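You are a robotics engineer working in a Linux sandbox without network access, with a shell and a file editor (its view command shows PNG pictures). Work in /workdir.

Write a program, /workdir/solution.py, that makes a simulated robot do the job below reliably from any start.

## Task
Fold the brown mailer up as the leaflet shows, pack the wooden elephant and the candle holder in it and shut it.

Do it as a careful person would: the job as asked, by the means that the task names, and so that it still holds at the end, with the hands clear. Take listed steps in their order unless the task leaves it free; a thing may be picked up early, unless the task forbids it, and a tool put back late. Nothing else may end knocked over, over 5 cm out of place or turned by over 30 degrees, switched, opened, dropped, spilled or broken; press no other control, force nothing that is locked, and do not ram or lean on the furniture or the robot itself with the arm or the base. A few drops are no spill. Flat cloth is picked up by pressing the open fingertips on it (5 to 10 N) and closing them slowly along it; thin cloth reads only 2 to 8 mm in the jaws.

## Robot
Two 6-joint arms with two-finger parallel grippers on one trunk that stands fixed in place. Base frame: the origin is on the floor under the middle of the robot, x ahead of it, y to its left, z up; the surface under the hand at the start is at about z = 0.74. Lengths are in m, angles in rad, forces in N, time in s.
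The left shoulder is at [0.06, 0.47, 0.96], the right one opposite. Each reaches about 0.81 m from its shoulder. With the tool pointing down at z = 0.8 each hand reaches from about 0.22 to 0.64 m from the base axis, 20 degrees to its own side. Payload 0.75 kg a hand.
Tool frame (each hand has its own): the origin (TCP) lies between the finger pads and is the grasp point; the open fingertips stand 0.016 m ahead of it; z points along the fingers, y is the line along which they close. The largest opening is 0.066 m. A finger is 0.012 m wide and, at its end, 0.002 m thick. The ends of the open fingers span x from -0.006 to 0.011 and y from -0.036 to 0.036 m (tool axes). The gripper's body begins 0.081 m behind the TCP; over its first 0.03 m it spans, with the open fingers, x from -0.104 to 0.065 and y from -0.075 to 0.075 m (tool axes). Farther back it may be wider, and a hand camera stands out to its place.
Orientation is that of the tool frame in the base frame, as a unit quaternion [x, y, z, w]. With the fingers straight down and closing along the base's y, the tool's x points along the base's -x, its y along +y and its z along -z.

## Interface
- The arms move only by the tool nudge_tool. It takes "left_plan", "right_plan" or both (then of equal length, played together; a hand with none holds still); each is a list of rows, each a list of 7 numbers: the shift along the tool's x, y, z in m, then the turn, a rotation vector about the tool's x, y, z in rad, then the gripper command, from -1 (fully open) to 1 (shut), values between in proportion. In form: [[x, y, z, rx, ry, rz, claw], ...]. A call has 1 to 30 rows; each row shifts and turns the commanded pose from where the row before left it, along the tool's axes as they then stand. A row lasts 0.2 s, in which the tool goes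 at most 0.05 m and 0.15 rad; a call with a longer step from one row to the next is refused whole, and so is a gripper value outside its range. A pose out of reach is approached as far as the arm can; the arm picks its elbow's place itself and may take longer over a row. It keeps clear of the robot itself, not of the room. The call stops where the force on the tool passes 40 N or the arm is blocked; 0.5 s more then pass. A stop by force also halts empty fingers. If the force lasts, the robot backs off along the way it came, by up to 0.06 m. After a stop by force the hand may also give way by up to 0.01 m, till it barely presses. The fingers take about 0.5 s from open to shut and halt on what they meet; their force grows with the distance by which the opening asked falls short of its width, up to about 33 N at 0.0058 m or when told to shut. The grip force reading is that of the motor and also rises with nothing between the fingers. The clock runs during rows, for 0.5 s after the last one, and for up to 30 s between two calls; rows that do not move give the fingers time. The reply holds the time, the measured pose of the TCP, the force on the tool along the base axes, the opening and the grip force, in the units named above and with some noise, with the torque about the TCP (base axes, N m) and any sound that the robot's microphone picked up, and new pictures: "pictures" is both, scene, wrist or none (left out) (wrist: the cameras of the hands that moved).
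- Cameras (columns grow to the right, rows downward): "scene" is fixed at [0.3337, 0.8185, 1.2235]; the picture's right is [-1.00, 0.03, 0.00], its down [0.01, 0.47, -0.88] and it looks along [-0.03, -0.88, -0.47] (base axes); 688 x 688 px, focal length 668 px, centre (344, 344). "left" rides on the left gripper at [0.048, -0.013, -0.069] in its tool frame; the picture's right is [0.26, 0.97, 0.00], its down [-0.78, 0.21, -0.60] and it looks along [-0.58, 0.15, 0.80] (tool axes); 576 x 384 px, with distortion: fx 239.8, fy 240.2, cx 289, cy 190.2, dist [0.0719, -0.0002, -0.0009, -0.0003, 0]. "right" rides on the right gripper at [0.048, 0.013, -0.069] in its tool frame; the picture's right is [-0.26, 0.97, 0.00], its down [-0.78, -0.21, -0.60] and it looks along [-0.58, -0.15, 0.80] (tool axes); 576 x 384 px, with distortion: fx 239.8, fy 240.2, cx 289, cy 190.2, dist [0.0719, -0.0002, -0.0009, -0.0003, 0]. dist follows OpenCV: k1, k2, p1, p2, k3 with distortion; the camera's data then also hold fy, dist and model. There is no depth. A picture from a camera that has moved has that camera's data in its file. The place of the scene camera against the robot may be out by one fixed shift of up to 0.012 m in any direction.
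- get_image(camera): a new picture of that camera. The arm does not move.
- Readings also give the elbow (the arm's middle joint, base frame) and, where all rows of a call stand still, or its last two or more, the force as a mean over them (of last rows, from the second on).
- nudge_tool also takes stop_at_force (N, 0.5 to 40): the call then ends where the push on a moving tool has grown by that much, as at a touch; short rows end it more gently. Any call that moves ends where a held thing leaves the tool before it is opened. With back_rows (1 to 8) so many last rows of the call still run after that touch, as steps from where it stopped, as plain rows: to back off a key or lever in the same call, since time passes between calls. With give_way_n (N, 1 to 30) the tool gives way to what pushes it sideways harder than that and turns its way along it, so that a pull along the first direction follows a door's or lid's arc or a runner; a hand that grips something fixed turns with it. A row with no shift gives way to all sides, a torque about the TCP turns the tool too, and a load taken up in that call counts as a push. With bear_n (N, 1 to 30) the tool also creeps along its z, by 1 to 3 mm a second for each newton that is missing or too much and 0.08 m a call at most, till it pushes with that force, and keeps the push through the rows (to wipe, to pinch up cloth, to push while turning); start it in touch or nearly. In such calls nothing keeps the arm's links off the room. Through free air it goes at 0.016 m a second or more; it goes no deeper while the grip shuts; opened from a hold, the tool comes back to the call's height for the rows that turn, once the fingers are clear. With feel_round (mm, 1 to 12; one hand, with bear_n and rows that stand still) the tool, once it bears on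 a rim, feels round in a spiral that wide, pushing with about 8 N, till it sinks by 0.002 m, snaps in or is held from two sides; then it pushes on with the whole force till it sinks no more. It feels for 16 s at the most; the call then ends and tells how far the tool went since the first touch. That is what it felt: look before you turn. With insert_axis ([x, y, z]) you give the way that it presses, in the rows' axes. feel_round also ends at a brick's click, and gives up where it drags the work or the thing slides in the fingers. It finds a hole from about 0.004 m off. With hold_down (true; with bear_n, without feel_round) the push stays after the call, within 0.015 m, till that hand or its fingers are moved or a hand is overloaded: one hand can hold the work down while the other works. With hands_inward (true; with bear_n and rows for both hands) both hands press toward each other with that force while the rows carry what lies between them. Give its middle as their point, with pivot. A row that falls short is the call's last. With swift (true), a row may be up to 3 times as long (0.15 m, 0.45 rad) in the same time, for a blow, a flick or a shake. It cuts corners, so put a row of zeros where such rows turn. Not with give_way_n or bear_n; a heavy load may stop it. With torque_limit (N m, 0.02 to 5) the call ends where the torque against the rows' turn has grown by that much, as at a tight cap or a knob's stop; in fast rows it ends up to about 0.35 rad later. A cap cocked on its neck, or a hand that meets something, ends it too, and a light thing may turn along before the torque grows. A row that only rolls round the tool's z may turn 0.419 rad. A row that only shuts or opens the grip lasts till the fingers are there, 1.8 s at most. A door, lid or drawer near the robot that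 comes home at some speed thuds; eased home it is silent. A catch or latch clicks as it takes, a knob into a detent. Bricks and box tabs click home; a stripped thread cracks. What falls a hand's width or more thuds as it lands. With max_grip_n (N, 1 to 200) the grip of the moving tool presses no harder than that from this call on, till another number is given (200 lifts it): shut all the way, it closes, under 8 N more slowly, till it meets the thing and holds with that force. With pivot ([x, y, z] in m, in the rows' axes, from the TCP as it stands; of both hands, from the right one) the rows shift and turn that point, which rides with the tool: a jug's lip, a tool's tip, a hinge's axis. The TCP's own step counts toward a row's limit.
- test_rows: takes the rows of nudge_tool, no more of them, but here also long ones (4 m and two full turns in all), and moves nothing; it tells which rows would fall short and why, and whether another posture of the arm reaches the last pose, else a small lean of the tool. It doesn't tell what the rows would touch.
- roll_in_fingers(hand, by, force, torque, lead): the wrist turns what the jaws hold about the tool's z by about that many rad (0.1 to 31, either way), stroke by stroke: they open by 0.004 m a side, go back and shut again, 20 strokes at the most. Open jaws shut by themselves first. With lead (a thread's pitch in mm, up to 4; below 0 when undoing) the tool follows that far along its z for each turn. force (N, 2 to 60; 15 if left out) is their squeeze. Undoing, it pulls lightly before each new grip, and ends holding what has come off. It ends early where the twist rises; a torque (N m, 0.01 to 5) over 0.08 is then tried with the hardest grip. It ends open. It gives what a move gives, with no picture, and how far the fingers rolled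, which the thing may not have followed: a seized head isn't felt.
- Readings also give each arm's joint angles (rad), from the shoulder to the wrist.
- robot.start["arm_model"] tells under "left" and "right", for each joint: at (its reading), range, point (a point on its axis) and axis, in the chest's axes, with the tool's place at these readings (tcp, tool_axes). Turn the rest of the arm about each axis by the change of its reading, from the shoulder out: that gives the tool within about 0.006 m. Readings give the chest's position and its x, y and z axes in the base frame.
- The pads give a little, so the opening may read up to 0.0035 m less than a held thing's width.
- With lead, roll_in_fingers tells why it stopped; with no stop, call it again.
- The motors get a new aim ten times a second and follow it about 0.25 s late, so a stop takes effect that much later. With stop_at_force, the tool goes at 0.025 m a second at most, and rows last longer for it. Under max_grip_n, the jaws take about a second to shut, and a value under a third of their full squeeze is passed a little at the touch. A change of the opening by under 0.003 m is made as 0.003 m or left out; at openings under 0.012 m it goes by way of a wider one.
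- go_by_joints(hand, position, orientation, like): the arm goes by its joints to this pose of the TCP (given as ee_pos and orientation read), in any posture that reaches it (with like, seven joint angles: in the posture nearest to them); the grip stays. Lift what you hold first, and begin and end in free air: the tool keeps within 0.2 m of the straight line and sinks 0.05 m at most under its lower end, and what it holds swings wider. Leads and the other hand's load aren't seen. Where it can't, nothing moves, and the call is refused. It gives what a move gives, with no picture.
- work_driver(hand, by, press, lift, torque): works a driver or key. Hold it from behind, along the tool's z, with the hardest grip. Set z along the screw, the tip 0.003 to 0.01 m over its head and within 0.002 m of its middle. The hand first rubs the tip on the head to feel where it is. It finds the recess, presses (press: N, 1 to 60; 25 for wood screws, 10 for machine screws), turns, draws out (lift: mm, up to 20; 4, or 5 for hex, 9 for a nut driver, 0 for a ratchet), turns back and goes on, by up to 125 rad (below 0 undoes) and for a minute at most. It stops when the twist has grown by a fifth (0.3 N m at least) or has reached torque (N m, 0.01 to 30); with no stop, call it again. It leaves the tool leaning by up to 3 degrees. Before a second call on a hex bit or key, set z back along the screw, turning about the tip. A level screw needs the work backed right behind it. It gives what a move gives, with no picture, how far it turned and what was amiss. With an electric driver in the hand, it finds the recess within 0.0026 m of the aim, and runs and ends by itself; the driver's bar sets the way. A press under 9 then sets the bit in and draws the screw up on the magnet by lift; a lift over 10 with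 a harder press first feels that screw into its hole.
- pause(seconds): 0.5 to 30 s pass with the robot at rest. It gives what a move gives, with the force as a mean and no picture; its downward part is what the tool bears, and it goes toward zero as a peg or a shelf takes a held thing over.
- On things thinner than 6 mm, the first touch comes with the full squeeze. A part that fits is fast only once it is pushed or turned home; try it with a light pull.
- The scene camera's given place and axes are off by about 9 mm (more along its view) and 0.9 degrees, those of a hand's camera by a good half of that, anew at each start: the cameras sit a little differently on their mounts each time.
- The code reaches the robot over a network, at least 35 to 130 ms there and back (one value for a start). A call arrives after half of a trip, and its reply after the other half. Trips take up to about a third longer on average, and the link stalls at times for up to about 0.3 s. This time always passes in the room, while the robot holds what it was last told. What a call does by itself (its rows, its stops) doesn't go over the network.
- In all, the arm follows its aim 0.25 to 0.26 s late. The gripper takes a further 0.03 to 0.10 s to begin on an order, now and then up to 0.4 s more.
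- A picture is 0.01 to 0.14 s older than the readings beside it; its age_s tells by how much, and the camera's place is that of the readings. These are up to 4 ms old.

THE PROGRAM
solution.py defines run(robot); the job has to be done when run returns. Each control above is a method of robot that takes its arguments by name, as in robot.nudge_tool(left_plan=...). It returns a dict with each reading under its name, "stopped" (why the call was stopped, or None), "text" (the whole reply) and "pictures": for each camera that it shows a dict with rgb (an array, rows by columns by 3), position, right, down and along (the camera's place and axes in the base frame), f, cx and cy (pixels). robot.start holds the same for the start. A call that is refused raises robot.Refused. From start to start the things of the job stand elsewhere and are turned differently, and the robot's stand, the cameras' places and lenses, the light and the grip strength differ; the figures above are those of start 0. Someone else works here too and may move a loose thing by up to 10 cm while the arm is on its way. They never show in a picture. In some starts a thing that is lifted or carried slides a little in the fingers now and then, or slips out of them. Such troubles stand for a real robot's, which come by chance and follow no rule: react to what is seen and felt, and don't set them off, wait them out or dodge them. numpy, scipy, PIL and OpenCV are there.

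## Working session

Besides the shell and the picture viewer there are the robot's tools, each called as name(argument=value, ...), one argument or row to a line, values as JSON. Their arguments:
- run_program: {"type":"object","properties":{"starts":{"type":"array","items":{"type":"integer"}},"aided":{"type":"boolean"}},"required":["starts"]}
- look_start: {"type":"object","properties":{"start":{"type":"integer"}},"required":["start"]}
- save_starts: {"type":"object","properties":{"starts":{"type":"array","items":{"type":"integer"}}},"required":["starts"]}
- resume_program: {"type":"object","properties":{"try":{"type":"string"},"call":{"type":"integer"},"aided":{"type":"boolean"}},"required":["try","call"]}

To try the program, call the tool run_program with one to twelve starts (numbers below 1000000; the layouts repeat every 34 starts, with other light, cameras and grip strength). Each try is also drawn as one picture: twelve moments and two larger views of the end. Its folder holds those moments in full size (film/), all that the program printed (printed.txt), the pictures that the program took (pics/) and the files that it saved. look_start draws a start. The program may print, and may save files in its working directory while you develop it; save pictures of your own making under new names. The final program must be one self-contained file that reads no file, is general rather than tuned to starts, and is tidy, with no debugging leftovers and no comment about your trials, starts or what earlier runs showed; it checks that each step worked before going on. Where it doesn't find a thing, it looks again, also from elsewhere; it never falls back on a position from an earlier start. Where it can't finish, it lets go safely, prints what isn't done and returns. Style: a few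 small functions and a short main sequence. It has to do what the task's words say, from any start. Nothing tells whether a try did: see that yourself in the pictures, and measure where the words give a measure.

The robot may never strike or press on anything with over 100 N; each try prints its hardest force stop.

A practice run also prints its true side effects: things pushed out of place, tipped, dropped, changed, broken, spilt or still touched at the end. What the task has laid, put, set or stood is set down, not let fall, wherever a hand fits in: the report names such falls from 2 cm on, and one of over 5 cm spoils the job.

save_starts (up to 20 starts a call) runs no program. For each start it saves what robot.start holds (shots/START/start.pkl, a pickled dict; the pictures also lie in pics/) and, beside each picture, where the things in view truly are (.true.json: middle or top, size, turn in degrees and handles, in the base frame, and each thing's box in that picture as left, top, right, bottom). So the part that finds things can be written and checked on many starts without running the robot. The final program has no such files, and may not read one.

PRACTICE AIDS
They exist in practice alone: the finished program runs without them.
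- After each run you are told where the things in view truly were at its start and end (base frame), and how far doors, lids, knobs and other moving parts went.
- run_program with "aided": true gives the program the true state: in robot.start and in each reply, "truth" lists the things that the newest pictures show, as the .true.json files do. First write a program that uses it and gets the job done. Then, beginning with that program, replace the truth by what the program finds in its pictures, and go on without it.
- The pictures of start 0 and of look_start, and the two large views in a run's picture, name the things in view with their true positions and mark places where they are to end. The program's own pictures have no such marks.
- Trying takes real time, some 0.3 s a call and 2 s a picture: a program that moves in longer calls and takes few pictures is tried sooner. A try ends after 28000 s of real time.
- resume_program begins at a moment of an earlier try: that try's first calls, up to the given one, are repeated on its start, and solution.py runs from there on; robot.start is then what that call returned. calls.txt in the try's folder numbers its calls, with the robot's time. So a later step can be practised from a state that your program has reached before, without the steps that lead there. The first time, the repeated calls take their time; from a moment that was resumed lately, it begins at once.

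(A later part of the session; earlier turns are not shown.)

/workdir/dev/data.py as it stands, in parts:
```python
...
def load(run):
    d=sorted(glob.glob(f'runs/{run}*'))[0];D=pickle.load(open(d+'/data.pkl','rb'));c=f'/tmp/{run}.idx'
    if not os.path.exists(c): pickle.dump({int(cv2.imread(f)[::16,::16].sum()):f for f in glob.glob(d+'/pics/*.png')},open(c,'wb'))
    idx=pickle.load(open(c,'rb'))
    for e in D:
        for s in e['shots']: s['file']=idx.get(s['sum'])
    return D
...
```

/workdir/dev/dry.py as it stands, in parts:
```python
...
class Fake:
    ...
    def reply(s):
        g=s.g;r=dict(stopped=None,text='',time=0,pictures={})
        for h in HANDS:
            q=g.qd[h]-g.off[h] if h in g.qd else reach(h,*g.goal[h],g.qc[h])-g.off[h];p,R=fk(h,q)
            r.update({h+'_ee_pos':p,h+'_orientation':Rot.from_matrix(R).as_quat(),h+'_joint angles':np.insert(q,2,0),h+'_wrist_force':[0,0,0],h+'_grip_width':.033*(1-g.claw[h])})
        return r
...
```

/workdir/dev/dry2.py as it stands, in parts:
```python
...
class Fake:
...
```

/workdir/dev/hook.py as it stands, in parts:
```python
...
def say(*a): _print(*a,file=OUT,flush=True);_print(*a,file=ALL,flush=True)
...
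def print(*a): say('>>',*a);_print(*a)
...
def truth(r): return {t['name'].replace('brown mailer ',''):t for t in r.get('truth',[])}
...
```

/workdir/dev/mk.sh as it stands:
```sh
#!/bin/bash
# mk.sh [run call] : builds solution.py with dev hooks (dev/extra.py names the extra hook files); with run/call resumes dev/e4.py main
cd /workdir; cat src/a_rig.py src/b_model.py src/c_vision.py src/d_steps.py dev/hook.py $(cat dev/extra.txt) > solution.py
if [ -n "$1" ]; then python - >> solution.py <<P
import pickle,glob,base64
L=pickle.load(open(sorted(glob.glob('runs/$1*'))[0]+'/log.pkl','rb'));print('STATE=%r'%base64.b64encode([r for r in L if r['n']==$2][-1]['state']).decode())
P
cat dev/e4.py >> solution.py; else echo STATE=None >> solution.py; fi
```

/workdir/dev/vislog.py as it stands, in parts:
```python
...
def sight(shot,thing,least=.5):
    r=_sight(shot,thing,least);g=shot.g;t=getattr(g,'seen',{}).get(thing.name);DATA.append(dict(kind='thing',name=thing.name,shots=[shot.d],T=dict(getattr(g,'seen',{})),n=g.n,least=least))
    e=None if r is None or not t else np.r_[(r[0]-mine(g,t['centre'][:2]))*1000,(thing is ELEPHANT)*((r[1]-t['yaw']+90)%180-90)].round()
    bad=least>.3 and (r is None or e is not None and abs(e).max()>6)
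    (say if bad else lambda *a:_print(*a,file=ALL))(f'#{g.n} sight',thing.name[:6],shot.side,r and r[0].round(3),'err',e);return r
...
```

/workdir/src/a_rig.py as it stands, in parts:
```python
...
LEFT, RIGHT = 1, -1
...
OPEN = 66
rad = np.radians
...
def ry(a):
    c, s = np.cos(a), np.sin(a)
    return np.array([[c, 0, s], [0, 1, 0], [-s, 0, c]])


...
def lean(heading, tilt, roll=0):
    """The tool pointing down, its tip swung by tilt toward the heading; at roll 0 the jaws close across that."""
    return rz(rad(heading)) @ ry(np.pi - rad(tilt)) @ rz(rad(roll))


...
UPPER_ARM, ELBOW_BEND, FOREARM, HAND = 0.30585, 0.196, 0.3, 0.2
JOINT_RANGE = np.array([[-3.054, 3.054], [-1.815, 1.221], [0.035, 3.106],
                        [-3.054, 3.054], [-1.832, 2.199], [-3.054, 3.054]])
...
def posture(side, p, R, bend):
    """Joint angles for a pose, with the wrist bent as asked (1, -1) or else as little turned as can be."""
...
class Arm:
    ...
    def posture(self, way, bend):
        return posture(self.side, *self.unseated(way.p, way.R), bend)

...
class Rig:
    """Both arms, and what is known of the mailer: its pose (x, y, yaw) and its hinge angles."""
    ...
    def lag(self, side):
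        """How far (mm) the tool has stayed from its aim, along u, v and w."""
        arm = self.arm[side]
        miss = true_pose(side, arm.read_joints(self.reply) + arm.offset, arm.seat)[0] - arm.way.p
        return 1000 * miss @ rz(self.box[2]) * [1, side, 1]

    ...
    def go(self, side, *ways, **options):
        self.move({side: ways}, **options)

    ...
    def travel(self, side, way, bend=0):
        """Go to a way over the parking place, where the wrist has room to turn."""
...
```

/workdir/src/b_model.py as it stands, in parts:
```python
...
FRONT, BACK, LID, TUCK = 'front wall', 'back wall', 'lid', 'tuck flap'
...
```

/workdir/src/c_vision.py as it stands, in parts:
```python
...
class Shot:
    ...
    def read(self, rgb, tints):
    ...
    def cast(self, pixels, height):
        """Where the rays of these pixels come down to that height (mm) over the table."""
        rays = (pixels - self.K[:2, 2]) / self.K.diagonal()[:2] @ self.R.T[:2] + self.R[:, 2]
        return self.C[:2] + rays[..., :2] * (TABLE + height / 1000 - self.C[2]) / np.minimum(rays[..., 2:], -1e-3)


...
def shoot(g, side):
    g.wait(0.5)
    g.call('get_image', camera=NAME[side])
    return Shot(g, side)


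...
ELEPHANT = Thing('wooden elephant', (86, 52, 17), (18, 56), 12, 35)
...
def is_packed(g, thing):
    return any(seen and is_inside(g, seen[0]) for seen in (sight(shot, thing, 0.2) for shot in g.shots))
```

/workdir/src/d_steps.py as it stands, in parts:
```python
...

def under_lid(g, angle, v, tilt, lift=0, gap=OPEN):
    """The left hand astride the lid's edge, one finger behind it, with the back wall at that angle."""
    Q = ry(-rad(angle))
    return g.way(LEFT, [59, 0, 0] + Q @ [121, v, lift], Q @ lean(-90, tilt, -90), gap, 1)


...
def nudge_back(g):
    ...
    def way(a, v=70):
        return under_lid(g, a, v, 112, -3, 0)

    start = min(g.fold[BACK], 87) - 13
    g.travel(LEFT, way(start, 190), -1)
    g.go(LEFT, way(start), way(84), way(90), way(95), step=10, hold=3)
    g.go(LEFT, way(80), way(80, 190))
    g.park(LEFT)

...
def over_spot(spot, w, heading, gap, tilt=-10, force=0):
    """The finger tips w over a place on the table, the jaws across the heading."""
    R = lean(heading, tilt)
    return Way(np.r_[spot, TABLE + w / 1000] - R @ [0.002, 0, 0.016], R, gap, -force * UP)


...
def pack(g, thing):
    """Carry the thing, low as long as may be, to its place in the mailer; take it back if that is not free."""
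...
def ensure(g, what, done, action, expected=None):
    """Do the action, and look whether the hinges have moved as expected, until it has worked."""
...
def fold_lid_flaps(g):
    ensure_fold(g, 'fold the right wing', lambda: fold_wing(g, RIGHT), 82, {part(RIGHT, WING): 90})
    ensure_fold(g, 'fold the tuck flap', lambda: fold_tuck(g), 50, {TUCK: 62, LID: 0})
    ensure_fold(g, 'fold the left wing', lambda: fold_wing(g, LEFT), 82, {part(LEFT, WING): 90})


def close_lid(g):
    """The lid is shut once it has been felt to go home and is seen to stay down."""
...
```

resume_program(
  try="091_start106",
  call=550,
  aided=true,
)

```text
start 106: the program ran to its end; ended at 919 s after 2 calls; force stops 0; side effects: gift box front is still touched; picture: runs/094_start106/film.png
truly, at the start (base frame, m): brown mailer middle [0.252, 0.057, 0.741], turned -55.0 degrees; wooden elephant middle [0.3, 0.363, 0.748], turned 56.0 degrees; brown mailer inside top [0.255, 0.059, 0.743], turned -55.0 degrees; candle holder middle [0.284, -0.232, 0.75], turned -73.0 degrees; brown mailer left lid wing middle [0.339, 0.244, 0.741], turned to 0.0 degrees (shut 90.0, open 0.0); brown mailer tuck flap middle [0.467, 0.206, 0.741], turned to -0.0 degrees (shut 90.0, open 0.0); brown mailer lid middle [0.398, 0.158, 0.741], turned to -0.0 degrees (shut 90.0, open 0.0); brown mailer left back ear middle [0.258, 0.203, 0.741], turned to 0.0 degrees (shut 90.0, open 0.0); brown mailer back wall middle [0.325, 0.108, 0.741], turned to -0.0 degrees (shut 90.0, open 0.0); brown mailer left outer wall middle [0.181, 0.159, 0.741], turned to -0.0 degrees (shut 90.0, open 0.0); brown mailer left wall top middle [0.162, 0.187, 0.741], turned to 0.0 degrees (shut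 90.0, open 0.0); brown mailer right outer wall middle [0.322, -0.045, 0.741], turned to -0.0 degrees (shut 90.0, open 0.0); brown mailer left inner wall middle [0.143, 0.214, 0.741], turned to 0.0 degrees (shut 90.0, open 0.0); brown mailer right lid wing middle [0.458, 0.072, 0.741], turned to 0.0 degrees (shut 90.0, open 0.0); brown mailer right front ear middle [0.245, -0.089, 0.741], turned to -0.0 degrees (shut 90.0, open 0.0); brown mailer right wall top middle [0.341, -0.073, 0.741], turned to 0.0 degrees (shut 90.0, open 0.0)
truly, at the end (base frame, m): brown mailer middle [0.386, -0.001, 0.741], turned -90.0 degrees; wooden elephant middle [0.33, 0.451, 0.748], turned 60.0 degrees; brown mailer inside top [0.39, -0.001, 0.743], turned -90.0 degrees; candle holder middle [0.328, -0.451, 0.75], turned -73.0 degrees; brown mailer right front ear middle [0.352, -0.092, 0.771], turned to 85.4 degrees (shut 90.0, open 0.0); brown mailer front wall middle [0.326, 0.0, 0.772], turned to 88.7 degrees (shut 90.0, open 0.0); brown mailer right outer wall middle [0.385, -0.125, 0.742], turned to 0.3 degrees (shut 90.0, open 0.0); brown mailer right back ear middle [0.424, -0.086, 0.775], turned to 100.8 degrees (shut 90.0, open 0.0); brown mailer left lid wing middle [0.466, 0.104, 0.859], turned to -3.9 degrees (shut 90.0, open 0.0); brown mailer right wall top middle [0.385, -0.158, 0.742], turned to -0.0 degrees (shut 90.0, open 0.0); brown mailer back wall middle [0.45, -0.001, 0.772], turned to 80.4 degrees (shut 90.0, open 0.0); brown mailer left inner wall middle [0.386, 0.128, 0.824], turned to 1.5 degrees (shut 90.0, open 0.0); brown mailer right inner wall middle [0.385, -0.192, 0.742], turned to 0.0 degrees (shut 90.0, open 0.0); brown mailer left wall top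 middle [0.386, 0.132, 0.791], turned to 46.3 degrees (shut 90.0, open 0.0); brown mailer left front ear middle [0.352, 0.091, 0.771], turned to 87.1 degrees (shut 90.0, open 0.0); brown mailer left back ear middle [0.424, 0.085, 0.775], turned to 99.3 degrees (shut 90.0, open 0.0)
truly, parts that move: brown mailer left lid wing turns from 90 (shut) to 0 (open) degrees: 0 at the start, -3.9 to 0 on the way, -3.9 at the end; brown mailer tuck flap turns from 90 (shut) to 0 (open) degrees: -0 at the start, -0 to -0 on the way, -0 at the end; brown mailer lid turns from 90 (shut) to 0 (open) degrees: -0 at the start, -0 to 0.6 on the way, 0.6 at the end; brown mailer left back ear turns from 90 (shut) to 0 (open) degrees: 0 at the start, 0 to 99.3 on the way, 99.3 at the end; brown mailer back wall turns from 90 (shut) to 0 (open) degrees: -0 at the start, -0 to 80.4 on the way, 80.4 at the end; brown mailer left outer wall turns from 90 (shut) to 0 (open) degrees: -0 at the start, -0 to 49.5 on the way, 49.5 at the end; brown mailer left wall top turns from 90 (shut) to 0 (open) degrees: 0 at the start, 0 to 46.3 on the way, 46.3 at the end; brown mailer right outer wall turns from 90 (shut) to 0 (open) degrees: -0 at the start, -0 to 0.3 on the way, 0.3 at the end
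```

```bash
cd /workdir; grep -v 'get_image\|  || $' runs/094*/all.txt | cut -c1-170
```

```text
Blocked('a joint of the left arm is at its end') ['run:1542', 'main:1578', 'roll_side:1142', 'nudge_back:1096', 'travel:377', 'grip:381', 'go:306', 'move:321', 'aims:249'
real time 22 sim [919.3]
```

```bash
cd /workdir; cat > /tmp/t.py <<'P'
import sys;sys.argv=['x','none'];exec(open('/workdir/dev/dry2.py').read())
G=g=Rig(Fake(0))
def marg(w,bend):
    try: q=g.arm[LEFT].posture(w,bend)
    except Blocked: return -99,0
    m=np.degrees(np.minimum(q-JOINT_RANGE[:,0],JOINT_RANGE[:,1]-q));m=np.r_[m,np.degrees(q[2]-ELBOW_BEND)-10];return m.min(),m.argmin()+1
def way(a,v,r,tilt,dip,roll):
    Q=ry(-rad(a));return g.way(LEFT,[59,0,0]+Q@[r,v,-3],Q@lean(-90+dip,tilt,roll),0,1)
res=[]
for r in 105,121,150:
  for tilt in 90,95,100,106,112:
    for dip in -30,-15,0,15:
      for roll in -90,90,0,180:
       for bend in 1,-1:
        M=[]
        for box in([.385,0,0],[.4,.01,.03],[.37,-.01,-.03]):
            g.box=np.array(box)
            M+=[marg(way(a,v,r,tilt,dip,roll),bend) for a,v in((73,190),(73,70),(95,70),(80,190))]
        res.append((round(min(M)[0]),min(M)[1],r,tilt,dip,roll,bend))
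res.sort(reverse=True)
for roll in -90,90,0,180:
    print(roll,[x for x in res if x[5]==roll][:8])
print([x for x in res if x[5]==-90 and x[6]==-1 and x[2]==121])
P
python /tmp/t.py
```

```text
-90 [(26, np.int64(2), 150, 90, -30, -90, 1), (26, np.int64(2), 150, 90, -30, -90, -1), (25, np.int64(2), 121, 90, -30, -90, 1), (25, np.int64(2), 121, 90, -30, -90, -1), (24, np.int64(2), 150, 90, -15, -90, 1), (24, np.int64(2), 150, 90, -15, -90, -1), (24, np.int64(2), 105, 90, -30, -90, 1), (24, np.int64(2), 105, 90, -30, -90, -1)]
90 [(26, np.int64(2), 150, 90, -30, 90, 1), (26, np.int64(2), 150, 90, -30, 90, -1), (25, np.int64(2), 121, 90, -30, 90, 1), (25, np.int64(2), 121, 90, -30, 90, -1), (24, np.int64(2), 150, 90, -15, 90, 1), (24, np.int64(2), 150, 90, -15, 90, -1), (23, np.int64(2), 150, 95, -30, 90, 1), (23, np.int64(2), 150, 95, -30, 90, -1)]
0 [(27, np.int64(2), 150, 90, -30, 0, -1), (25, np.int64(2), 150, 90, -15, 0, -1), (25, np.int64(2), 121, 90, -30, 0, -1), (24, np.int64(2), 105, 90, -30, 0, -1), (23, np.int64(2), 150, 95, -30, 0, -1), (22, np.int64(2), 121, 90, -15, 0, -1), (21, np.int64(2), 150, 95, -15, 0, -1), (21, np.int64(2), 121, 95, -30, 0, -1)]
180 [(26, np.int64(2), 150, 90, -30, 180, 1), (24, np.int64(2), 150, 90, -15, 180, 1), (24, np.int64(2), 121, 90, -30, 180, 1), (23, np.int64(2), 105, 90, -30, 180, 1), (22, np.int64(2), 150, 95, -30, 180, 1), (22, np.int64(2), 121, 90, -15, 180, 1), (21, np.int64(2), 150, 95, -15, 180, 1), (21, np.int64(2), 121, 95, -30, 180, 1)]
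[(25, np.int64(2), 121, 90, -30, -90, -1), (22, np.int64(2), 121, 90, -15, -90, -1), (21, np.int64(2), 121, 95, -30, -90, -1), (19, np.int64(2), 121, 95, -15, -90, -1), (17, np.int64(2), 121, 100, -30, -90, -1), (17, np.int64(2), 121, 90, 0, -90, -1), (15, np.int64(2), 121, 100, -15, -90, -1), (14, np.int64(2), 121, 95, 0, -90, -1), (12, np.int64(2), 121, 106, -30, -90, -1), (11, np.int64(2), 121, 106, -15, -90, -1), (11, np.int64(2), 121, 100, 0, -90, -1), (7, np.int64(5), 121, 90, 15, -90, -1), (6, np.int64(2), 121, 106, 0, -90, -1), (5, np.int64(2), 121, 112, -15, -90, -1), (5, np.int64(2), 121, 112, -30, -90, -1), (4, np.int64(5), 121, 95, 15, -90, -1), (2, np.int64(5), 121, 100, 15, -90, -1), (2, np.int64(2), 121, 112, 0, -90, -1), (-1, np.int64(5), 121, 106, 15, -90, -1), (-5, np.int64(5), 121, 112, 15, -90, -1)]
```

```bash
cd /workdir; python - <<'P'
s=open('src/d_steps.py').read()
def sub(a,b):
    global s
    assert s.count(a)==1,a
    s=s.replace(a,b)
sub('''def under_lid(g, angle, v, tilt, lift=0, gap=OPEN):''','''def under_lid(g, angle, v, tilt, lift=0, gap=OPEN, r=121):''')
sub('''Q @ [121, v, lift]''','''Q @ [r, v, lift]''')
sub('''        return under_lid(g, a, v, 112, -3, 0)

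    start = min(g.fold[BACK], 87) - 13
    g.travel(LEFT, way(start, 190), -1)
    g.go(LEFT, way(start), way(84), way(90), way(95), step=10, hold=3)
    g.go(LEFT, way(80), way(80, 190))
''','''        return under_lid(g, a, v, 98, r=150)

    start = min(g.fold[BACK], 87) - 13
    g.travel(LEFT, way(start, 190), -1)
    g.go(LEFT, way(start), way(84), way(90), way(95), step=10, hold=5)
    g.go(LEFT, way(78), way(78, 190))
''')
open('src/d_steps.py','w').write(s)
P
python dev/dry2.py full 5 2>&1 | grep -i 'calls\|nudge\|layout'; dev/mk.sh 091_start106 550
```

```text
calls 551
```

resume_program(
  try="091_start106",
  call=550,
  aided=true,
)

```text
start 106: the program ran to its end; ended at 975 s after 29 calls; force stops 0; side effects: gift box front is still touched; picture: runs/095_start106/film.png
truly, at the start (base frame, m): brown mailer middle [0.252, 0.057, 0.741], turned -55.0 degrees; wooden elephant middle [0.3, 0.363, 0.748], turned 56.0 degrees; brown mailer inside top [0.255, 0.059, 0.743], turned -55.0 degrees; candle holder middle [0.284, -0.232, 0.75], turned -73.0 degrees; brown mailer left lid wing middle [0.339, 0.244, 0.741], turned to 0.0 degrees (shut 90.0, open 0.0); brown mailer tuck flap middle [0.467, 0.206, 0.741], turned to -0.0 degrees (shut 90.0, open 0.0); brown mailer lid middle [0.398, 0.158, 0.741], turned to -0.0 degrees (shut 90.0, open 0.0); brown mailer left back ear middle [0.258, 0.203, 0.741], turned to 0.0 degrees (shut 90.0, open 0.0); brown mailer back wall middle [0.325, 0.108, 0.741], turned to -0.0 degrees (shut 90.0, open 0.0); brown mailer left outer wall middle [0.181, 0.159, 0.741], turned to -0.0 degrees (shut 90.0, open 0.0); brown mailer left wall top middle [0.162, 0.187, 0.741], turned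 to 0.0 degrees (shut 90.0, open 0.0); brown mailer right outer wall middle [0.322, -0.045, 0.741], turned to -0.0 degrees (shut 90.0, open 0.0); brown mailer left inner wall middle [0.143, 0.214, 0.741], turned to 0.0 degrees (shut 90.0, open 0.0); brown mailer right lid wing middle [0.458, 0.072, 0.741], turned to 0.0 degrees (shut 90.0, open 0.0); brown mailer right front ear middle [0.245, -0.089, 0.741], turned to -0.0 degrees (shut 90.0, open 0.0); brown mailer right wall top middle [0.341, -0.073, 0.741], turned to 0.0 degrees (shut 90.0, open 0.0)
truly, at the end (base frame, m): brown mailer middle [0.387, 0.0, 0.741], turned -91.0 degrees; wooden elephant middle [0.33, 0.451, 0.748], turned 60.0 degrees; brown mailer inside top [0.391, 0.0, 0.743], turned -91.0 degrees; candle holder middle [0.328, -0.451, 0.75], turned -73.0 degrees; brown mailer right front ear middle [0.352, -0.092, 0.771], turned to 85.4 degrees (shut 90.0, open 0.0); brown mailer front wall middle [0.328, 0.001, 0.772], turned to 88.8 degrees (shut 90.0, open 0.0); brown mailer right outer wall middle [0.385, -0.124, 0.742], turned to 0.2 degrees (shut 90.0, open 0.0); brown mailer right back ear middle [0.42, -0.086, 0.772], turned to 100.8 degrees (shut 90.0, open 0.0); brown mailer right wall top middle [0.385, -0.158, 0.742], turned to -0.0 degrees (shut 90.0, open 0.0); brown mailer back wall middle [0.447, -0.001, 0.772], turned to 88.1 degrees (shut 90.0, open 0.0); brown mailer right inner wall middle [0.384, -0.191, 0.742], turned to 0.0 degrees (shut 90.0, open 0.0); brown mailer right lid wing middle [0.448, -0.106, 0.861], turned to 0.6 degrees (shut 90.0, open 0.0); brown mailer left front ear middle [0.355, 0.09, 0.771], turned to 89.5 degrees (shut 90.0, open 0.0); brown mailer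 lid middle [0.45, -0.001, 0.86], turned to 0.7 degrees (shut 90.0, open 0.0); brown mailer left wall top middle [0.389, 0.09, 0.803], turned to 88.6 degrees (shut 90.0, open 0.0); brown mailer left outer wall middle [0.389, 0.093, 0.772], turned to 89.5 degrees (shut 90.0, open 0.0)
truly, parts that move: brown mailer left lid wing turns from 90 (shut) to 0 (open) degrees: 0 at the start, -4.1 to 0 on the way, -4 at the end; brown mailer tuck flap turns from 90 (shut) to 0 (open) degrees: -0 at the start, -0 to 0.6 on the way, 0.6 at the end; brown mailer lid turns from 90 (shut) to 0 (open) degrees: -0 at the start, -0 to 3.2 on the way, 0.7 at the end; brown mailer left back ear turns from 90 (shut) to 0 (open) degrees: 0 at the start, 0 to 99.3 on the way, 89.5 at the end; brown mailer back wall turns from 90 (shut) to 0 (open) degrees: -0 at the start, -0 to 89 on the way, 88.1 at the end; brown mailer left outer wall turns from 90 (shut) to 0 (open) degrees: -0 at the start, -0 to 90.5 on the way, 89.5 at the end; brown mailer left wall top turns from 90 (shut) to 0 (open) degrees: 0 at the start, 0 to 99.2 on the way, 88.6 at the end; brown mailer right outer wall turns from 90 (shut) to 0 (open) degrees: -0 at the start, -0 to 0.3 on the way, 0.2 at the end
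```

```bash
cd /workdir; grep -v 'get_image\|  || $' runs/095*/all.txt | cut -c1-170
```

```text
#554 nudge_back:1098 |l e[1 1 1] F[ 8 -2 -7] w65  || B=89
#559 roll_side:1145 |l e[-4 -2  4] F[-4  8  5] w39  || lfe=90 lbe=94 lo=90 lt=99 li=51
#560 roll_side:1145 |l e[-2 -1  1] F[-3  5  4] w37  || li=54
#561 roll_side:1147 |l e[-2  0  2] F[ 2 -5  0] w14 stopped in row 4 (left hand): the held thing left the tool; the commanded pose is now the measured one || lbe=90 lt=71 
#563 roll_side:1149 |l e[0 1 1] F[ 2 -6  0] w8  || li=107
#564 roll_side:1150 |l e[0 2 1] F[ 1 -2 -1] w9  || lt=74
#565 roll_side:1151 |l e[ 0  1 -1] F[-5  7 15] w9 heard: click, click || lt=80 li=100
#568 roll_side:1154 |l e[-3  3 -3] F[-8  9 28] w0  || lt=89 li=91
#579 look q82 387 1 -1   lo=83/90 lt=101/89 li=85
real time 195 sim [974.7]
```

```bash
cd /workdir; cat > dev/e4.py <<'P'
def main(g):
    g.shots=[]
    ensure(g,'pack the elephant',lambda: is_packed(g,ELEPHANT),lambda: pack(g,ELEPHANT))
    fold_lid_flaps(g);close_lid(g)
P
dev/mk.sh 091_start106 757
```

```text
(no output)
```

resume_program(
  try="091_start106",
  call=757,
  aided=true,
)

```text
start 106: the program ran to its end; ended at 1673 s after 267 calls; force stops 0; side effects: none; picture: runs/096_start106/film.png
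truly, at the start (base frame, m): brown mailer middle [0.252, 0.057, 0.741], turned -55.0 degrees; wooden elephant middle [0.3, 0.363, 0.748], turned 56.0 degrees; brown mailer inside top [0.255, 0.059, 0.743], turned -55.0 degrees; candle holder middle [0.284, -0.232, 0.75], turned -73.0 degrees; brown mailer left lid wing middle [0.339, 0.244, 0.741], turned to 0.0 degrees (shut 90.0, open 0.0); brown mailer tuck flap middle [0.467, 0.206, 0.741], turned to -0.0 degrees (shut 90.0, open 0.0); brown mailer lid middle [0.398, 0.158, 0.741], turned to -0.0 degrees (shut 90.0, open 0.0); brown mailer left back ear middle [0.258, 0.203, 0.741], turned to 0.0 degrees (shut 90.0, open 0.0); brown mailer back wall middle [0.325, 0.108, 0.741], turned to -0.0 degrees (shut 90.0, open 0.0); brown mailer left outer wall middle [0.181, 0.159, 0.741], turned to -0.0 degrees (shut 90.0, open 0.0); brown mailer left wall top middle [0.162, 0.187, 0.741], turned to 0.0 degrees (shut 90.0, open 0.0); brown mailer right outer wall middle [0.322, -0.045, 0.741], turned to -0.0 degrees (shut 90.0, open 0.0); brown mailer left inner wall middle [0.143, 0.214, 0.741], turned to 0.0 degrees (shut 90.0, open 0.0); brown mailer right lid wing middle [0.458, 0.072, 0.741], turned to 0.0 degrees (shut 90.0, open 0.0); brown mailer right front ear middle [0.245, -0.089, 0.741], turned to -0.0 degrees (shut 90.0, open 0.0); brown mailer right wall top middle [0.341, -0.073, 0.741], turned to 0.0 degrees (shut 90.0, open 0.0)
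truly, at the end (base frame, m): brown mailer middle [0.361, -0.01, 0.741], turned -90.0 degrees; brown mailer right wall top middle [0.361, -0.1, 0.803], turned to 87.8 degrees (shut 90.0, open 0.0); brown mailer left wall top middle [0.362, 0.08, 0.803], turned to 86.5 degrees (shut 90.0, open 0.0); brown mailer right outer wall middle [0.361, -0.103, 0.772], turned to 89.5 degrees (shut 90.0, open 0.0); brown mailer right inner wall middle [0.361, -0.096, 0.773], turned to 91.5 degrees (shut 90.0, open 0.0); brown mailer left lid wing middle [0.362, 0.07, 0.778], turned to 94.7 degrees (shut 90.0, open 0.0); brown mailer left outer wall middle [0.362, 0.084, 0.772], turned to 89.6 degrees (shut 90.0, open 0.0); brown mailer left inner wall middle [0.362, 0.076, 0.773], turned to 92.8 degrees (shut 90.0, open 0.0); brown mailer lid middle [0.362, -0.01, 0.8], turned to 91.5 degrees (shut 90.0, open 0.0); brown mailer back wall middle [0.42, -0.01, 0.772], turned to 90.8 degrees (shut 90.0, open 0.0); brown mailer front wall middle [0.302, -0.01, 0.772], turned to 89.4 degrees (shut 90.0, open 0.0); brown mailer tuck flap middle [0.305, -0.01, 0.771], turned to 88.1 degrees (shut 90.0, open 0.0); mailer leaflet middle [0.692, 0.095, 0.873], turned -97.0 degrees
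truly, parts that move: brown mailer left lid wing turns from 90 (shut) to 0 (open) degrees: 0 at the start, -3.9 to 161.4 on the way, 94.7 at the end; brown mailer tuck flap turns from 90 (shut) to 0 (open) degrees: -0 at the start, -0 to 124.1 on the way, 88.1 at the end; brown mailer lid turns from 90 (shut) to 0 (open) degrees: -0 at the start, -0.6 to 91.5 on the way, 91.5 at the end; brown mailer left back ear turns from 90 (shut) to 0 (open) degrees: 0 at the start, 0 to 99.3 on the way, 89.5 at the end; brown mailer back wall turns from 90 (shut) to 0 (open) degrees: -0 at the start, -0 to 91.3 on the way, 90.8 at the end; brown mailer left outer wall turns from 90 (shut) to 0 (open) degrees: -0 at the start, -0 to 90.3 on the way, 89.6 at the end; brown mailer left wall top turns from 90 (shut) to 0 (open) degrees: 0 at the start, 0 to 87.8 on the way, 86.5 at the end; brown mailer right outer wall turns from 90 (shut) to 0 (open) degrees: -0 at the start, -0 to 90.5 on the way, 89.5 at the end
pack the elephant: the wooden elephant is no longer there
pack the elephant: the wooden elephant is no longer there
pack the elephant: the wooden elephant is no longer there
```

```bash
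cd /workdir; grep -v 'get_image\|  || $' runs/096*/all.txt | head -24 | cut -c1-170; tail -3 runs/096*/out.txt
```

```text
#762 sight wooden 1 [0.251 0.398] err [-3. -1. -4.]
#775 sight wooden 1 None err None
>> pack the elephant: the wooden elephant is no longer there
#788 look q85 388 1 0  
#788 sight wooden 1 None err None
#788 sight wooden -1 [0.262 0.402] err [-2.  6.  2.]
#793 sight wooden 1 [0.267 0.404] err [ 4.  7. -1.]
#806 sight wooden 1 None err None
>> pack the elephant: the wooden elephant is no longer there
#819 look q85 388 1 0  
#819 sight wooden 1 None err None
#819 sight wooden -1 [0.267 0.404] err [-3.  5.  3.]
#824 sight wooden 1 [0.273 0.409] err [ 3.  9. -1.]
#837 sight wooden 1 [0.276 0.396] err [-3. -1.  1.]
>> pack the elephant: the wooden elephant is no longer there
#850 look q86 388 1 0  
#850 sight wooden 1 None err None
#850 sight wooden -1 [0.275 0.401] err [-4.  5.  2.]
#855 sight wooden 1 [0.277 0.397] err [-1.  0.  2.]
#868 sight wooden 1 [0.317 0.394] err [-1. -1. -2.]
#871 sight wooden 1 [0.318 0.394] err [-0. -0. -2.]
#889 look q86 386 4 0  
#889 sight wooden 1 [0.391 0.038] err [-0. -3. -2.]
#903 look q85 362 -4 0   F=90
#1001 shut:1350 |l e[-1  0  2] F[ 0 -1  2] w38 stopped in row 14 (left hand): the held thing left the tool; the commanded pose is now the measured one || lid=53 tk=124
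#1024 look q88 361 -9 0   lid=86/92 tk=80/88
real time 1807 sim [1673.1]
```

```bash
cd /workdir; grep 'drag_thing\|lower:\|sight' runs/096*/all.txt | head -50 | cut -c1-130; python - <<'P'
import pickle,glob
L=pickle.load(open(glob.glob('runs/096*')[0]+'/log.pkl','rb'))
for r in L[:115]:
    if r['tag'].startswith(('drag_thing','lower')):
        t=[t for t in r['reply'].get('truth',[]) if 'eleph' in t['name']]
        print(r['n'],r['tag'],r['reply']['left_ee_pos'],t and (t[0]['centre'],t[0]['yaw'],t[0].get('tilt')))
P
ls runs/096*/pics | grep png | head -20
```

```text
#762 sight wooden 1 [0.251 0.398] err [-3. -1. -4.]
#763 drag_thing:1177  || 
#764 drag_thing:1177  || 
#765 drag_thing:1177 |l e[ 0 -1  0] F[-1  0  2] w10  || 
#766 lower:1168 |l e[2 0 1] F[ 0 -1  4] w10  || 
#767 drag_thing:1179 |l e[-2  1 -1] F[-8  1  2] w10  || 
#768 drag_thing:1180 |l e[ 0  0 -1] F[ 0  1 -7] w10  || 
#769 drag_thing:1181  || 
#775 sight wooden 1 None err None
#788 sight wooden 1 None err None
#788 sight wooden -1 [0.262 0.402] err [-2.  6.  2.]
#793 sight wooden 1 [0.267 0.404] err [ 4.  7. -1.]
#794 drag_thing:1177  || 
#795 drag_thing:1177  || 
#796 drag_thing:1177 |l e[1 0 0] F[0 0 4] w11  || 
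#797 lower:1168 |l e[ 0 -1  1] F[ 1 -1  5] w11  || 
#798 drag_thing:1179 |l e[-2  1 -2] F[-7  1  2] w11  || 
#799 drag_thing:1180 |l e[ 0 -1  0] F[-1  1 -6] w11  || 
#800 drag_thing:1181  || 
#806 sight wooden 1 None err None
#819 sight wooden 1 None err None
#819 sight wooden -1 [0.267 0.404] err [-3.  5.  3.]
#824 sight wooden 1 [0.273 0.409] err [ 3.  9. -1.]
#825 drag_thing:1177  || 
#826 drag_thing:1177  || 
#827 drag_thing:1177 |l e[1 0 0] F[0 0 2] w11  || 
#828 lower:1168 |l e[2 0 1] F[2 0 4] w11  || 
#829 drag_thing:1179 |l e[-2  2 -1] F[-8  0  1] w11  || 
#830 drag_thing:1180 |l e[ 1  0 -2] F[-1  0 -7] w11  || 
#831 drag_thing:1181  || 
#837 sight wooden 1 [0.276 0.396] err [-3. -1.  1.]
#850 sight wooden 1 None err None
#850 sight wooden -1 [0.275 0.401] err [-4.  5.  2.]
#855 sight wooden 1 [0.277 0.397] err [-1.  0.  2.]
#856 drag_thing:1177  || 
#857 drag_thing:1177  || 
#858 drag_thing:1177 |l e[0 0 0] F[-1  0  3] w9  || 
#859 lower:1168 |l e[1 0 1] F[ 3 -2  4] w9  || 
#860 drag_thing:1179 |l e[-1  0  2] F[-11   0  17] w9  || 
#861 drag_thing:1180 |l e[ 0  0 -1] F[-1  2 -6] w9  || 
#862 drag_thing:1181  || 
#868 sight wooden 1 [0.317 0.394] err [-1. -1. -2.]
#871 sight wooden 1 [0.318 0.394] err [-0. -0. -2.]
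#872 lower:1168 |l e[ 1 -1  1] F[ 2 -3  4] w66  || 
#875 lower:1168 |l e[ 1  2 -2] F[ 0 -1  3] w43  || 
#876 lower:1168 |l e[1 0 1] F[0 0 6] w43  || 
#889 sight wooden 1 [0.391 0.038] err [-0. -3. -2.]
763 drag_thing:1177 [0.3577, 0.2682, 1.0628] ([0.255, 0.399, 0.748], 59.0, 0)
764 drag_thing:1177 [0.2567, 0.3979, 0.8855] ([0.255, 0.399, 0.748], 59.0, 0)
765 drag_thing:1177 [0.2556, 0.3989, 0.8846] ([0.255, 0.399, 0.748], 59.0, 0)
766 lower:1168 [0.2559, 0.3963, 0.78] ([0.255, 0.399, 0.748], 59.0, 0)
767 drag_thing:1179 [0.3306, 0.3957, 0.7684] ([0.265, 0.397, 0.748], 63.0, 0)
768 drag_thing:1180 [0.3338, 0.3971, 0.8844] ([0.265, 0.397, 0.748], 63.0, 0)
769 drag_thing:1181 [0.356, 0.2737, 1.0594] ([0.265, 0.397, 0.748], 63.0, 0)
794 drag_thing:1177 [0.358, 0.2695, 1.0619] ([0.265, 0.397, 0.748], 63.0, 0)
795 drag_thing:1177 [0.2739, 0.4038, 0.8859] ([0.265, 0.397, 0.748], 63.0, 0)
796 drag_thing:1177 [0.2721, 0.4049, 0.8846] ([0.265, 0.397, 0.748], 63.0, 0)
797 lower:1168 [0.2702, 0.401, 0.7807] ([0.265, 0.397, 0.748], 63.0, 0)
798 drag_thing:1179 [0.3308, 0.4023, 0.7678] ([0.271, 0.4, 0.748], 67.0, 0)
799 drag_thing:1180 [0.3339, 0.4031, 0.8853] ([0.271, 0.4, 0.748], 67.0, 0)
800 drag_thing:1181 [0.3564, 0.2747, 1.0593] ([0.271, 0.4, 0.748], 67.0, 0)
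825 drag_thing:1177 [0.3569, 0.2698, 1.0621] ([0.271, 0.4, 0.748], 67.0, 0)
826 drag_thing:1177 [0.2793, 0.4092, 0.8863] ([0.271, 0.4, 0.748], 67.0, 0)
827 drag_thing:1177 [0.2777, 0.4104, 0.8849] ([0.271, 0.4, 0.748], 67.0, 0)
828 lower:1168 [0.2781, 0.4072, 0.7805] ([0.271, 0.4, 0.748], 67.0, 0)
829 drag_thing:1179 [0.3312, 0.4081, 0.7688] ([0.28, 0.397, 0.748], 79.0, 0)
830 drag_thing:1180 [0.3347, 0.409, 0.8837] ([0.28, 0.397, 0.748], 79.0, 0)
831 drag_thing:1181 [0.3564, 0.2756, 1.0593] ([0.28, 0.397, 0.748], 79.0, 0)
856 drag_thing:1177 [0.3567, 0.2692, 1.0626] ([0.28, 0.397, 0.748], 79.0, 0)
857 drag_thing:1177 [0.2834, 0.3961, 0.8863] ([0.28, 0.397, 0.748], 79.0, 0)
858 drag_thing:1177 [0.2818, 0.3977, 0.8849] ([0.28, 0.397, 0.748], 79.0, 0)
859 lower:1168 [0.2811, 0.3951, 0.7804] ([0.28, 0.397, 0.748], 79.0, 0)
860 drag_thing:1179 [0.3316, 0.3938, 0.7723] ([0.32, 0.395, 0.75], 79.0, 3)
861 drag_thing:1180 [0.334, 0.3969, 0.8845] ([0.319, 0.395, 0.748], 79.0, 0)
862 drag_thing:1181 [0.3564, 0.2742, 1.0594] ([0.319, 0.395, 0.748], 79.0, 0)
872 lower:1168 [0.3218, 0.3795, 0.7619] ([0.319, 0.395, 0.748], 79.0, 0)
1000_right.png
1011_left.png
1014_left.png
1030_left.png
1033_left.png
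1048_left.png
1051_left.png
1058_left.png
1065_right.png
1082_left.png
1085_left.png
1089_right.png
1092_right.png
825_left.png
839_left.png
847_left.png
851_right.png
856_left.png
871_left.png
879_left.png
```

```bash
cd /workdir; cat > dev/e4.py <<'P'
def main(g):
    def el():
        t=truth(g.reply).get('wooden elephant');return t and (np.round(np.array(t['centre'])*1000),t['yaw'],t.get('tilt'))
    side=LEFT;spot=np.array([.251,.398]);axis=-121
    def see(spot,axis):
        g.go(side,over_spot(spot,90,axis,OPEN),hold=2);shot=shoot(g,side);s=sight(shot,ELEPHANT)
        m=((shot.red>0.27)&(shot.light+shot.red>-1)&shot.on_table).astype('u1');D=cv2.distanceTransform(cv2.morphologyEx(m,cv2.MORPH_CLOSE,np.ones((5,5))),cv2.DIST_L2,3)
        core=shot.cast(np.argwhere(D>.8*D.max())[:,::-1].mean(0),17)
        say('seen',s[0].round(3),round(s[1]),'core',core.round(3),el());return s[0],axis+(s[1]-axis+90)%180-90,core
    g.travel(side,over_spot(spot,90,axis,OPEN))
    for use_core,gap,f,d,tilt in (0,10,4,1,8),(1,10,4,-1,8),(1,10,8,1,8),(1,0,8,-1,8),(1,10,2,1,8),(1,10,6,1,20):
        spot,axis,core=see(spot,axis);at=core if use_core else spot
        way=lambda at,w,force=0:over_spot(at,w,-150,gap,tilt,force)
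        g.go(side,way(at,90),way(at,40),way(at,24));g.go(side,way(at,16,f/2),way(at,16,f),hold=3)
        say('variant',use_core,gap,f,d,tilt,'lag',g.lag(side).round(),g.reply['left_wrist_force'],el())
        for k in 1,2:
            g.go(side,way(at+[d*.015*k,0],16,f),step=5);say('   ',k,g.lag(side).round(),g.reply['left_wrist_force'],el())
        g.go(side,way(at+[d*.03,0],22),way(at+[d*.03,0],90))
        spot=spot+[d*.015,0]
P
dev/mk.sh 091_start106 757
```

```text
(no output)
```

resume_program(
  try="091_start106",
  call=757,
  aided=true,
)

```text
start 106: the program ran to its end; ended at 1343 s after 50 calls; force stops 0; side effects: none; picture: runs/097_start106/film.png
truly, at the start (base frame, m): brown mailer middle [0.252, 0.057, 0.741], turned -55.0 degrees; wooden elephant middle [0.3, 0.363, 0.748], turned 56.0 degrees; brown mailer inside top [0.255, 0.059, 0.743], turned -55.0 degrees; candle holder middle [0.284, -0.232, 0.75], turned -73.0 degrees; brown mailer left lid wing middle [0.339, 0.244, 0.741], turned to 0.0 degrees (shut 90.0, open 0.0); brown mailer tuck flap middle [0.467, 0.206, 0.741], turned to -0.0 degrees (shut 90.0, open 0.0); brown mailer lid middle [0.398, 0.158, 0.741], turned to -0.0 degrees (shut 90.0, open 0.0); brown mailer left back ear middle [0.258, 0.203, 0.741], turned to 0.0 degrees (shut 90.0, open 0.0); brown mailer back wall middle [0.325, 0.108, 0.741], turned to -0.0 degrees (shut 90.0, open 0.0); brown mailer left outer wall middle [0.181, 0.159, 0.741], turned to -0.0 degrees (shut 90.0, open 0.0); brown mailer left wall top middle [0.162, 0.187, 0.741], turned to 0.0 degrees (shut 90.0, open 0.0); brown mailer right outer wall middle [0.322, -0.045, 0.741], turned to -0.0 degrees (shut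 90.0, open 0.0); brown mailer left inner wall middle [0.143, 0.214, 0.741], turned to 0.0 degrees (shut 90.0, open 0.0); brown mailer right lid wing middle [0.458, 0.072, 0.741], turned to 0.0 degrees (shut 90.0, open 0.0); brown mailer right front ear middle [0.245, -0.089, 0.741], turned to -0.0 degrees (shut 90.0, open 0.0); brown mailer right wall top middle [0.341, -0.073, 0.741], turned to 0.0 degrees (shut 90.0, open 0.0)
truly, at the end (base frame, m): brown mailer middle [0.388, 0.0, 0.741], turned -90.0 degrees; wooden elephant middle [0.281, 0.395, 0.748], turned 60.0 degrees; brown mailer inside top [0.392, 0.0, 0.743], turned -90.0 degrees; candle holder middle [0.389, -0.03, 0.753], turned 69.0 degrees; brown mailer right lid wing middle [0.448, -0.105, 0.861], turned to 0.6 degrees (shut 90.0, open 0.0); brown mailer left wall top middle [0.387, 0.09, 0.803], turned to 86.6 degrees (shut 90.0, open 0.0); brown mailer left outer wall middle [0.387, 0.093, 0.772], turned to 89.5 degrees (shut 90.0, open 0.0); brown mailer left inner wall middle [0.387, 0.086, 0.773], turned to 92.7 degrees (shut 90.0, open 0.0); brown mailer left lid wing middle [0.449, 0.105, 0.861], turned to -3.8 degrees (shut 90.0, open 0.0); brown mailer right wall top middle [0.388, -0.091, 0.803], turned to 87.8 degrees (shut 90.0, open 0.0); brown mailer right outer wall middle [0.388, -0.094, 0.772], turned to 89.5 degrees (shut 90.0, open 0.0); brown mailer tuck flap middle [0.449, 0.0, 0.944], turned to 0.6 degrees (shut 90.0, open 0.0); brown mailer right inner wall middle [0.388, -0.087, 0.773], turned to 91.5 degrees (shut 90.0, open 0.0); brown mailer lid middle [0.448, 0.0, 0.86], turned to -0.1 degrees (shut 90.0, open 0.0); brown mailer front wall middle [0.328, -0.001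, 0.772], turned to 89.8 degrees (shut 90.0, open 0.0); brown mailer back wall middle [0.447, 0.0, 0.772], turned to 89.4 degrees (shut 90.0, open 0.0)
truly, parts that move: brown mailer left lid wing turns from 90 (shut) to 0 (open) degrees: 0 at the start, -3.8 to 0 on the way, -3.8 at the end; brown mailer tuck flap turns from 90 (shut) to 0 (open) degrees: -0 at the start, -0 to 0.6 on the way, 0.6 at the end; brown mailer lid turns from 90 (shut) to 0 (open) degrees: -0 at the start, -0.1 to -0 on the way, -0.1 at the end; brown mailer left back ear turns from 90 (shut) to 0 (open) degrees: 0 at the start, 0 to 89.5 on the way, 89.5 at the end; brown mailer back wall turns from 90 (shut) to 0 (open) degrees: -0 at the start, -0 to 89.4 on the way, 89.4 at the end; brown mailer left outer wall turns from 90 (shut) to 0 (open) degrees: -0 at the start, -0 to 89.5 on the way, 89.5 at the end; brown mailer left wall top turns from 90 (shut) to 0 (open) degrees: 0 at the start, 0 to 86.6 on the way, 86.6 at the end; brown mailer right outer wall turns from 90 (shut) to 0 (open) degrees: -0 at the start, -0 to 89.5 on the way, 89.5 at the end
```

```bash
cd /workdir; cat runs/097*/out.txt | cut -c1-170; ls runs/097*/pics
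```

```text
seen [0.251 0.397] 58 core [0.239 0.395] (array([255., 399., 748.]), 59.0, 0)
variant 0 10 4 1 8 lag [ 0. -0.  1.] [-1.1, 2.2, 16.3] (array([255., 399., 748.]), 59.0, 0)
    1 [-4.  0.  1.] [-12.4, 0.3, 17.8] (array([261., 399., 748.]), 59.0, 0)
    2 [-3.  1. -0.] [-7.3, 1.0, 8.6] (array([266., 398., 749.]), 60.0, 0)
seen [0.262 0.397] 58 core [0.25  0.394] (array([266., 398., 748.]), 60.0, 0)
variant 1 10 4 -1 8 lag [ 1. -0.  1.] [1.1, -1.0, 10.9] (array([266., 398., 748.]), 60.0, 0)
    1 [ 5. -2.  2.] [8.2, -2.2, 0.5] (array([258., 398., 748.]), 60.0, 0)
    2 [ 4. -1.  2.] [6.7, -1.9, -0.7] (array([249., 398., 749.]), 60.0, 0)
seen [0.246 0.396] 59 core [0.233 0.395] (array([249., 398., 748.]), 60.0, 0)
variant 1 10 8 1 8 lag [1. 1. 1.] [3.3, 1.5, 18.5] (array([249., 398., 748.]), 60.0, 0)
    1 [-8.  2.  1.] [-18.4, 5.7, 29.5] (array([249., 398., 748.]), 60.0, 0)
    2 [-6.  1.  1.] [-15.7, 1.6, 24.8] (array([261., 397., 748.]), 60.0, 0)
seen [0.257 0.395] 58 core [0.245 0.393] (array([261., 397., 748.]), 60.0, 0)
variant 1 0 8 -1 8 lag [1. 2. 1.] [0.3, 1.8, 24.1] (array([261., 397., 748.]), 60.0, 0)
    1 [ 6. -0.  1.] [8.2, -2.1, 3.5] (array([260., 397., 749.]), 60.0, 0)
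    2 [ 6. -1.  1.] [8.7, -1.1, 6.6] (array([252., 397., 749.]), 59.0, 0)
seen [0.249 0.395] 59 core [0.235 0.393] (array([252., 397., 748.]), 59.0, 0)
variant 1 10 2 1 8 lag [1. 2. 1.] [-1.2, 0.7, 14.3] (array([252., 397., 748.]), 59.0, 0)
    1 [-2.  2.  1.] [-10.3, 1.6, 11.7] (array([255., 397., 748.]), 59.0, 0)
    2 [-2.  2.  1.] [-9.4, 0.4, 11.2] (array([265., 397., 748.]), 60.0, 0)
seen [0.262 0.395] 58 core [0.249 0.392] (array([265., 397., 748.]), 60.0, 0)
variant 1 10 6 1 20 lag [1. 3. 2.] [-0.4, 2.1, 22.3] (array([265., 397., 748.]), 60.0, 0)
    1 [-6.  2.  2.] [-14.6, 0.6, 21.5] (array([270., 396., 748.]), 60.0, 0)
    2 [-5.  1.  2.] [-13.2, -0.2, 17.9] (array([281., 395., 748.]), 60.0, 0)
real time 120 sim [1343.5]
827_left.json
827_left.png
835_left.json
835_left.png
843_left.json
843_left.png
851_left.json
851_left.png
859_left.json
859_left.png
867_left.json
867_left.png
```

```bash
cd /workdir; ls; ls src src_089 dev; wc -l src/* final_089.py; diff -r src src_089
```

```text
dev
final_089.py
pics
runs
shots
solution.py
src
src_070
src_071
src_077
src_084
src_089
start0
tab.py
dev:
at.sh
base.py
bench.py
cal.pkl
calib.py
check.py
core.py
cover.py
crop.py
data.py
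design.py
dry.py
dry2.py
drypick.py
e1.py
e2.py
e3.py
e4.py
e5.py
earfit.py
ears.py
endsheet.py
errfit.py
evals.py
evalv.py
extra.txt
feat.py
forces.py
geo.py
holds.py
holdtr.py
hook.py
kp.py
lags.py
last.sh
latch.py
latch2.py
levels.py
lib0.py
masks.py
mk.sh
model.py
mont.py
moves.py
o.sh
one.py
opt.py
os.sh
packed.py
reach.py
relook.py
resid.py
resid2.py
resid3.py
resid4.py
resid5.py
steps.py
stops.py
sum.sh
templ.py
things.py
tr.py
truthlook.py
vis0.py
vislog.py

src:
a_rig.py
b_model.py
c_vision.py
d_steps.py

src_089:
a_rig.py
b_model.py
c_vision.py
d_steps.py
   381 src/a_rig.py
    56 src/b_model.py
   348 src/c_vision.py
   701 src/d_steps.py
  1463 final_089.py
  2949 total
diff -r src/a_rig.py src_089/a_rig.py
21c21
< TABLE, PLATFORM_EDGE = 0.74, 0.175
---
> TABLE = 0.74
79,80d78
< HAND_CORNERS = np.array([(x, y * side, z) for x, y, z in ((-115, 22, -125), (-22, 77, -95), (30, 77, -95))
<                          for side in NAME]) / 1000
diff -r src/d_steps.py src_089/d_steps.py
197c197
< def under_lid(g, angle, v, tilt, lift=0, gap=OPEN, r=121):
---
> def under_lid(g, angle, v, tilt, lift=0, gap=OPEN):
200c200
<     return g.way(LEFT, [59, 0, 0] + Q @ [r, v, lift], Q @ lean(-90, tilt, -90), gap, 1)
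---
>     return g.way(LEFT, [59, 0, 0] + Q @ [121, v, lift], Q @ lean(-90, tilt, -90), gap, 1)
305,316d304
< def nudge_back(g):
<     """Push the lid from behind till the back wall is upright: while that leans, its ears hold a side wall up."""
<     def way(a, v=70):
<         return under_lid(g, a, v, 98, r=150)
< 
<     start = min(g.fold[BACK], 87) - 13
<     g.travel(LEFT, way(start, 190), -1)
<     g.go(LEFT, way(start), way(84), way(90), way(95), step=10, hold=5)
<     g.go(LEFT, way(78), way(78, 190))
<     g.park(LEFT)
< 
< 
356,357d343
<     if BACK not in g.locked:
<         nudge_back(g)
399,405c385
< def meets_platform(spot, heading):
<     """Whether the hand's body would come too near the robot's platform in gripping a thing there."""
<     way = over_spot(spot, 0, heading, OPEN)
<     return (way.p + HAND_CORNERS @ way.R.T)[:, 0].min() < PLATFORM_EDGE + 0.02
< 
< 
< def make_room(g, side, spot, heading):
---
> def make_room(g, side, spot):
408,409c388,389
<     if meets_platform(spot - [0.005, 0], heading):
<         goal = np.array([0.33, spot[1]])
---
>     if spot[0] < 0.25:
>         goal = np.array([0.3, spot[1]])
423,424c403
<     heading = along(-40 * side)
<     spot = make_room(g, side, spot, heading)
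---
>     spot, heading = make_room(g, side, spot), along(-40 * side)
430c409
<         if seen is None or meets_platform(seen[0], heading):
---
>         if seen is None or seen[0][0] < 0.24:
```

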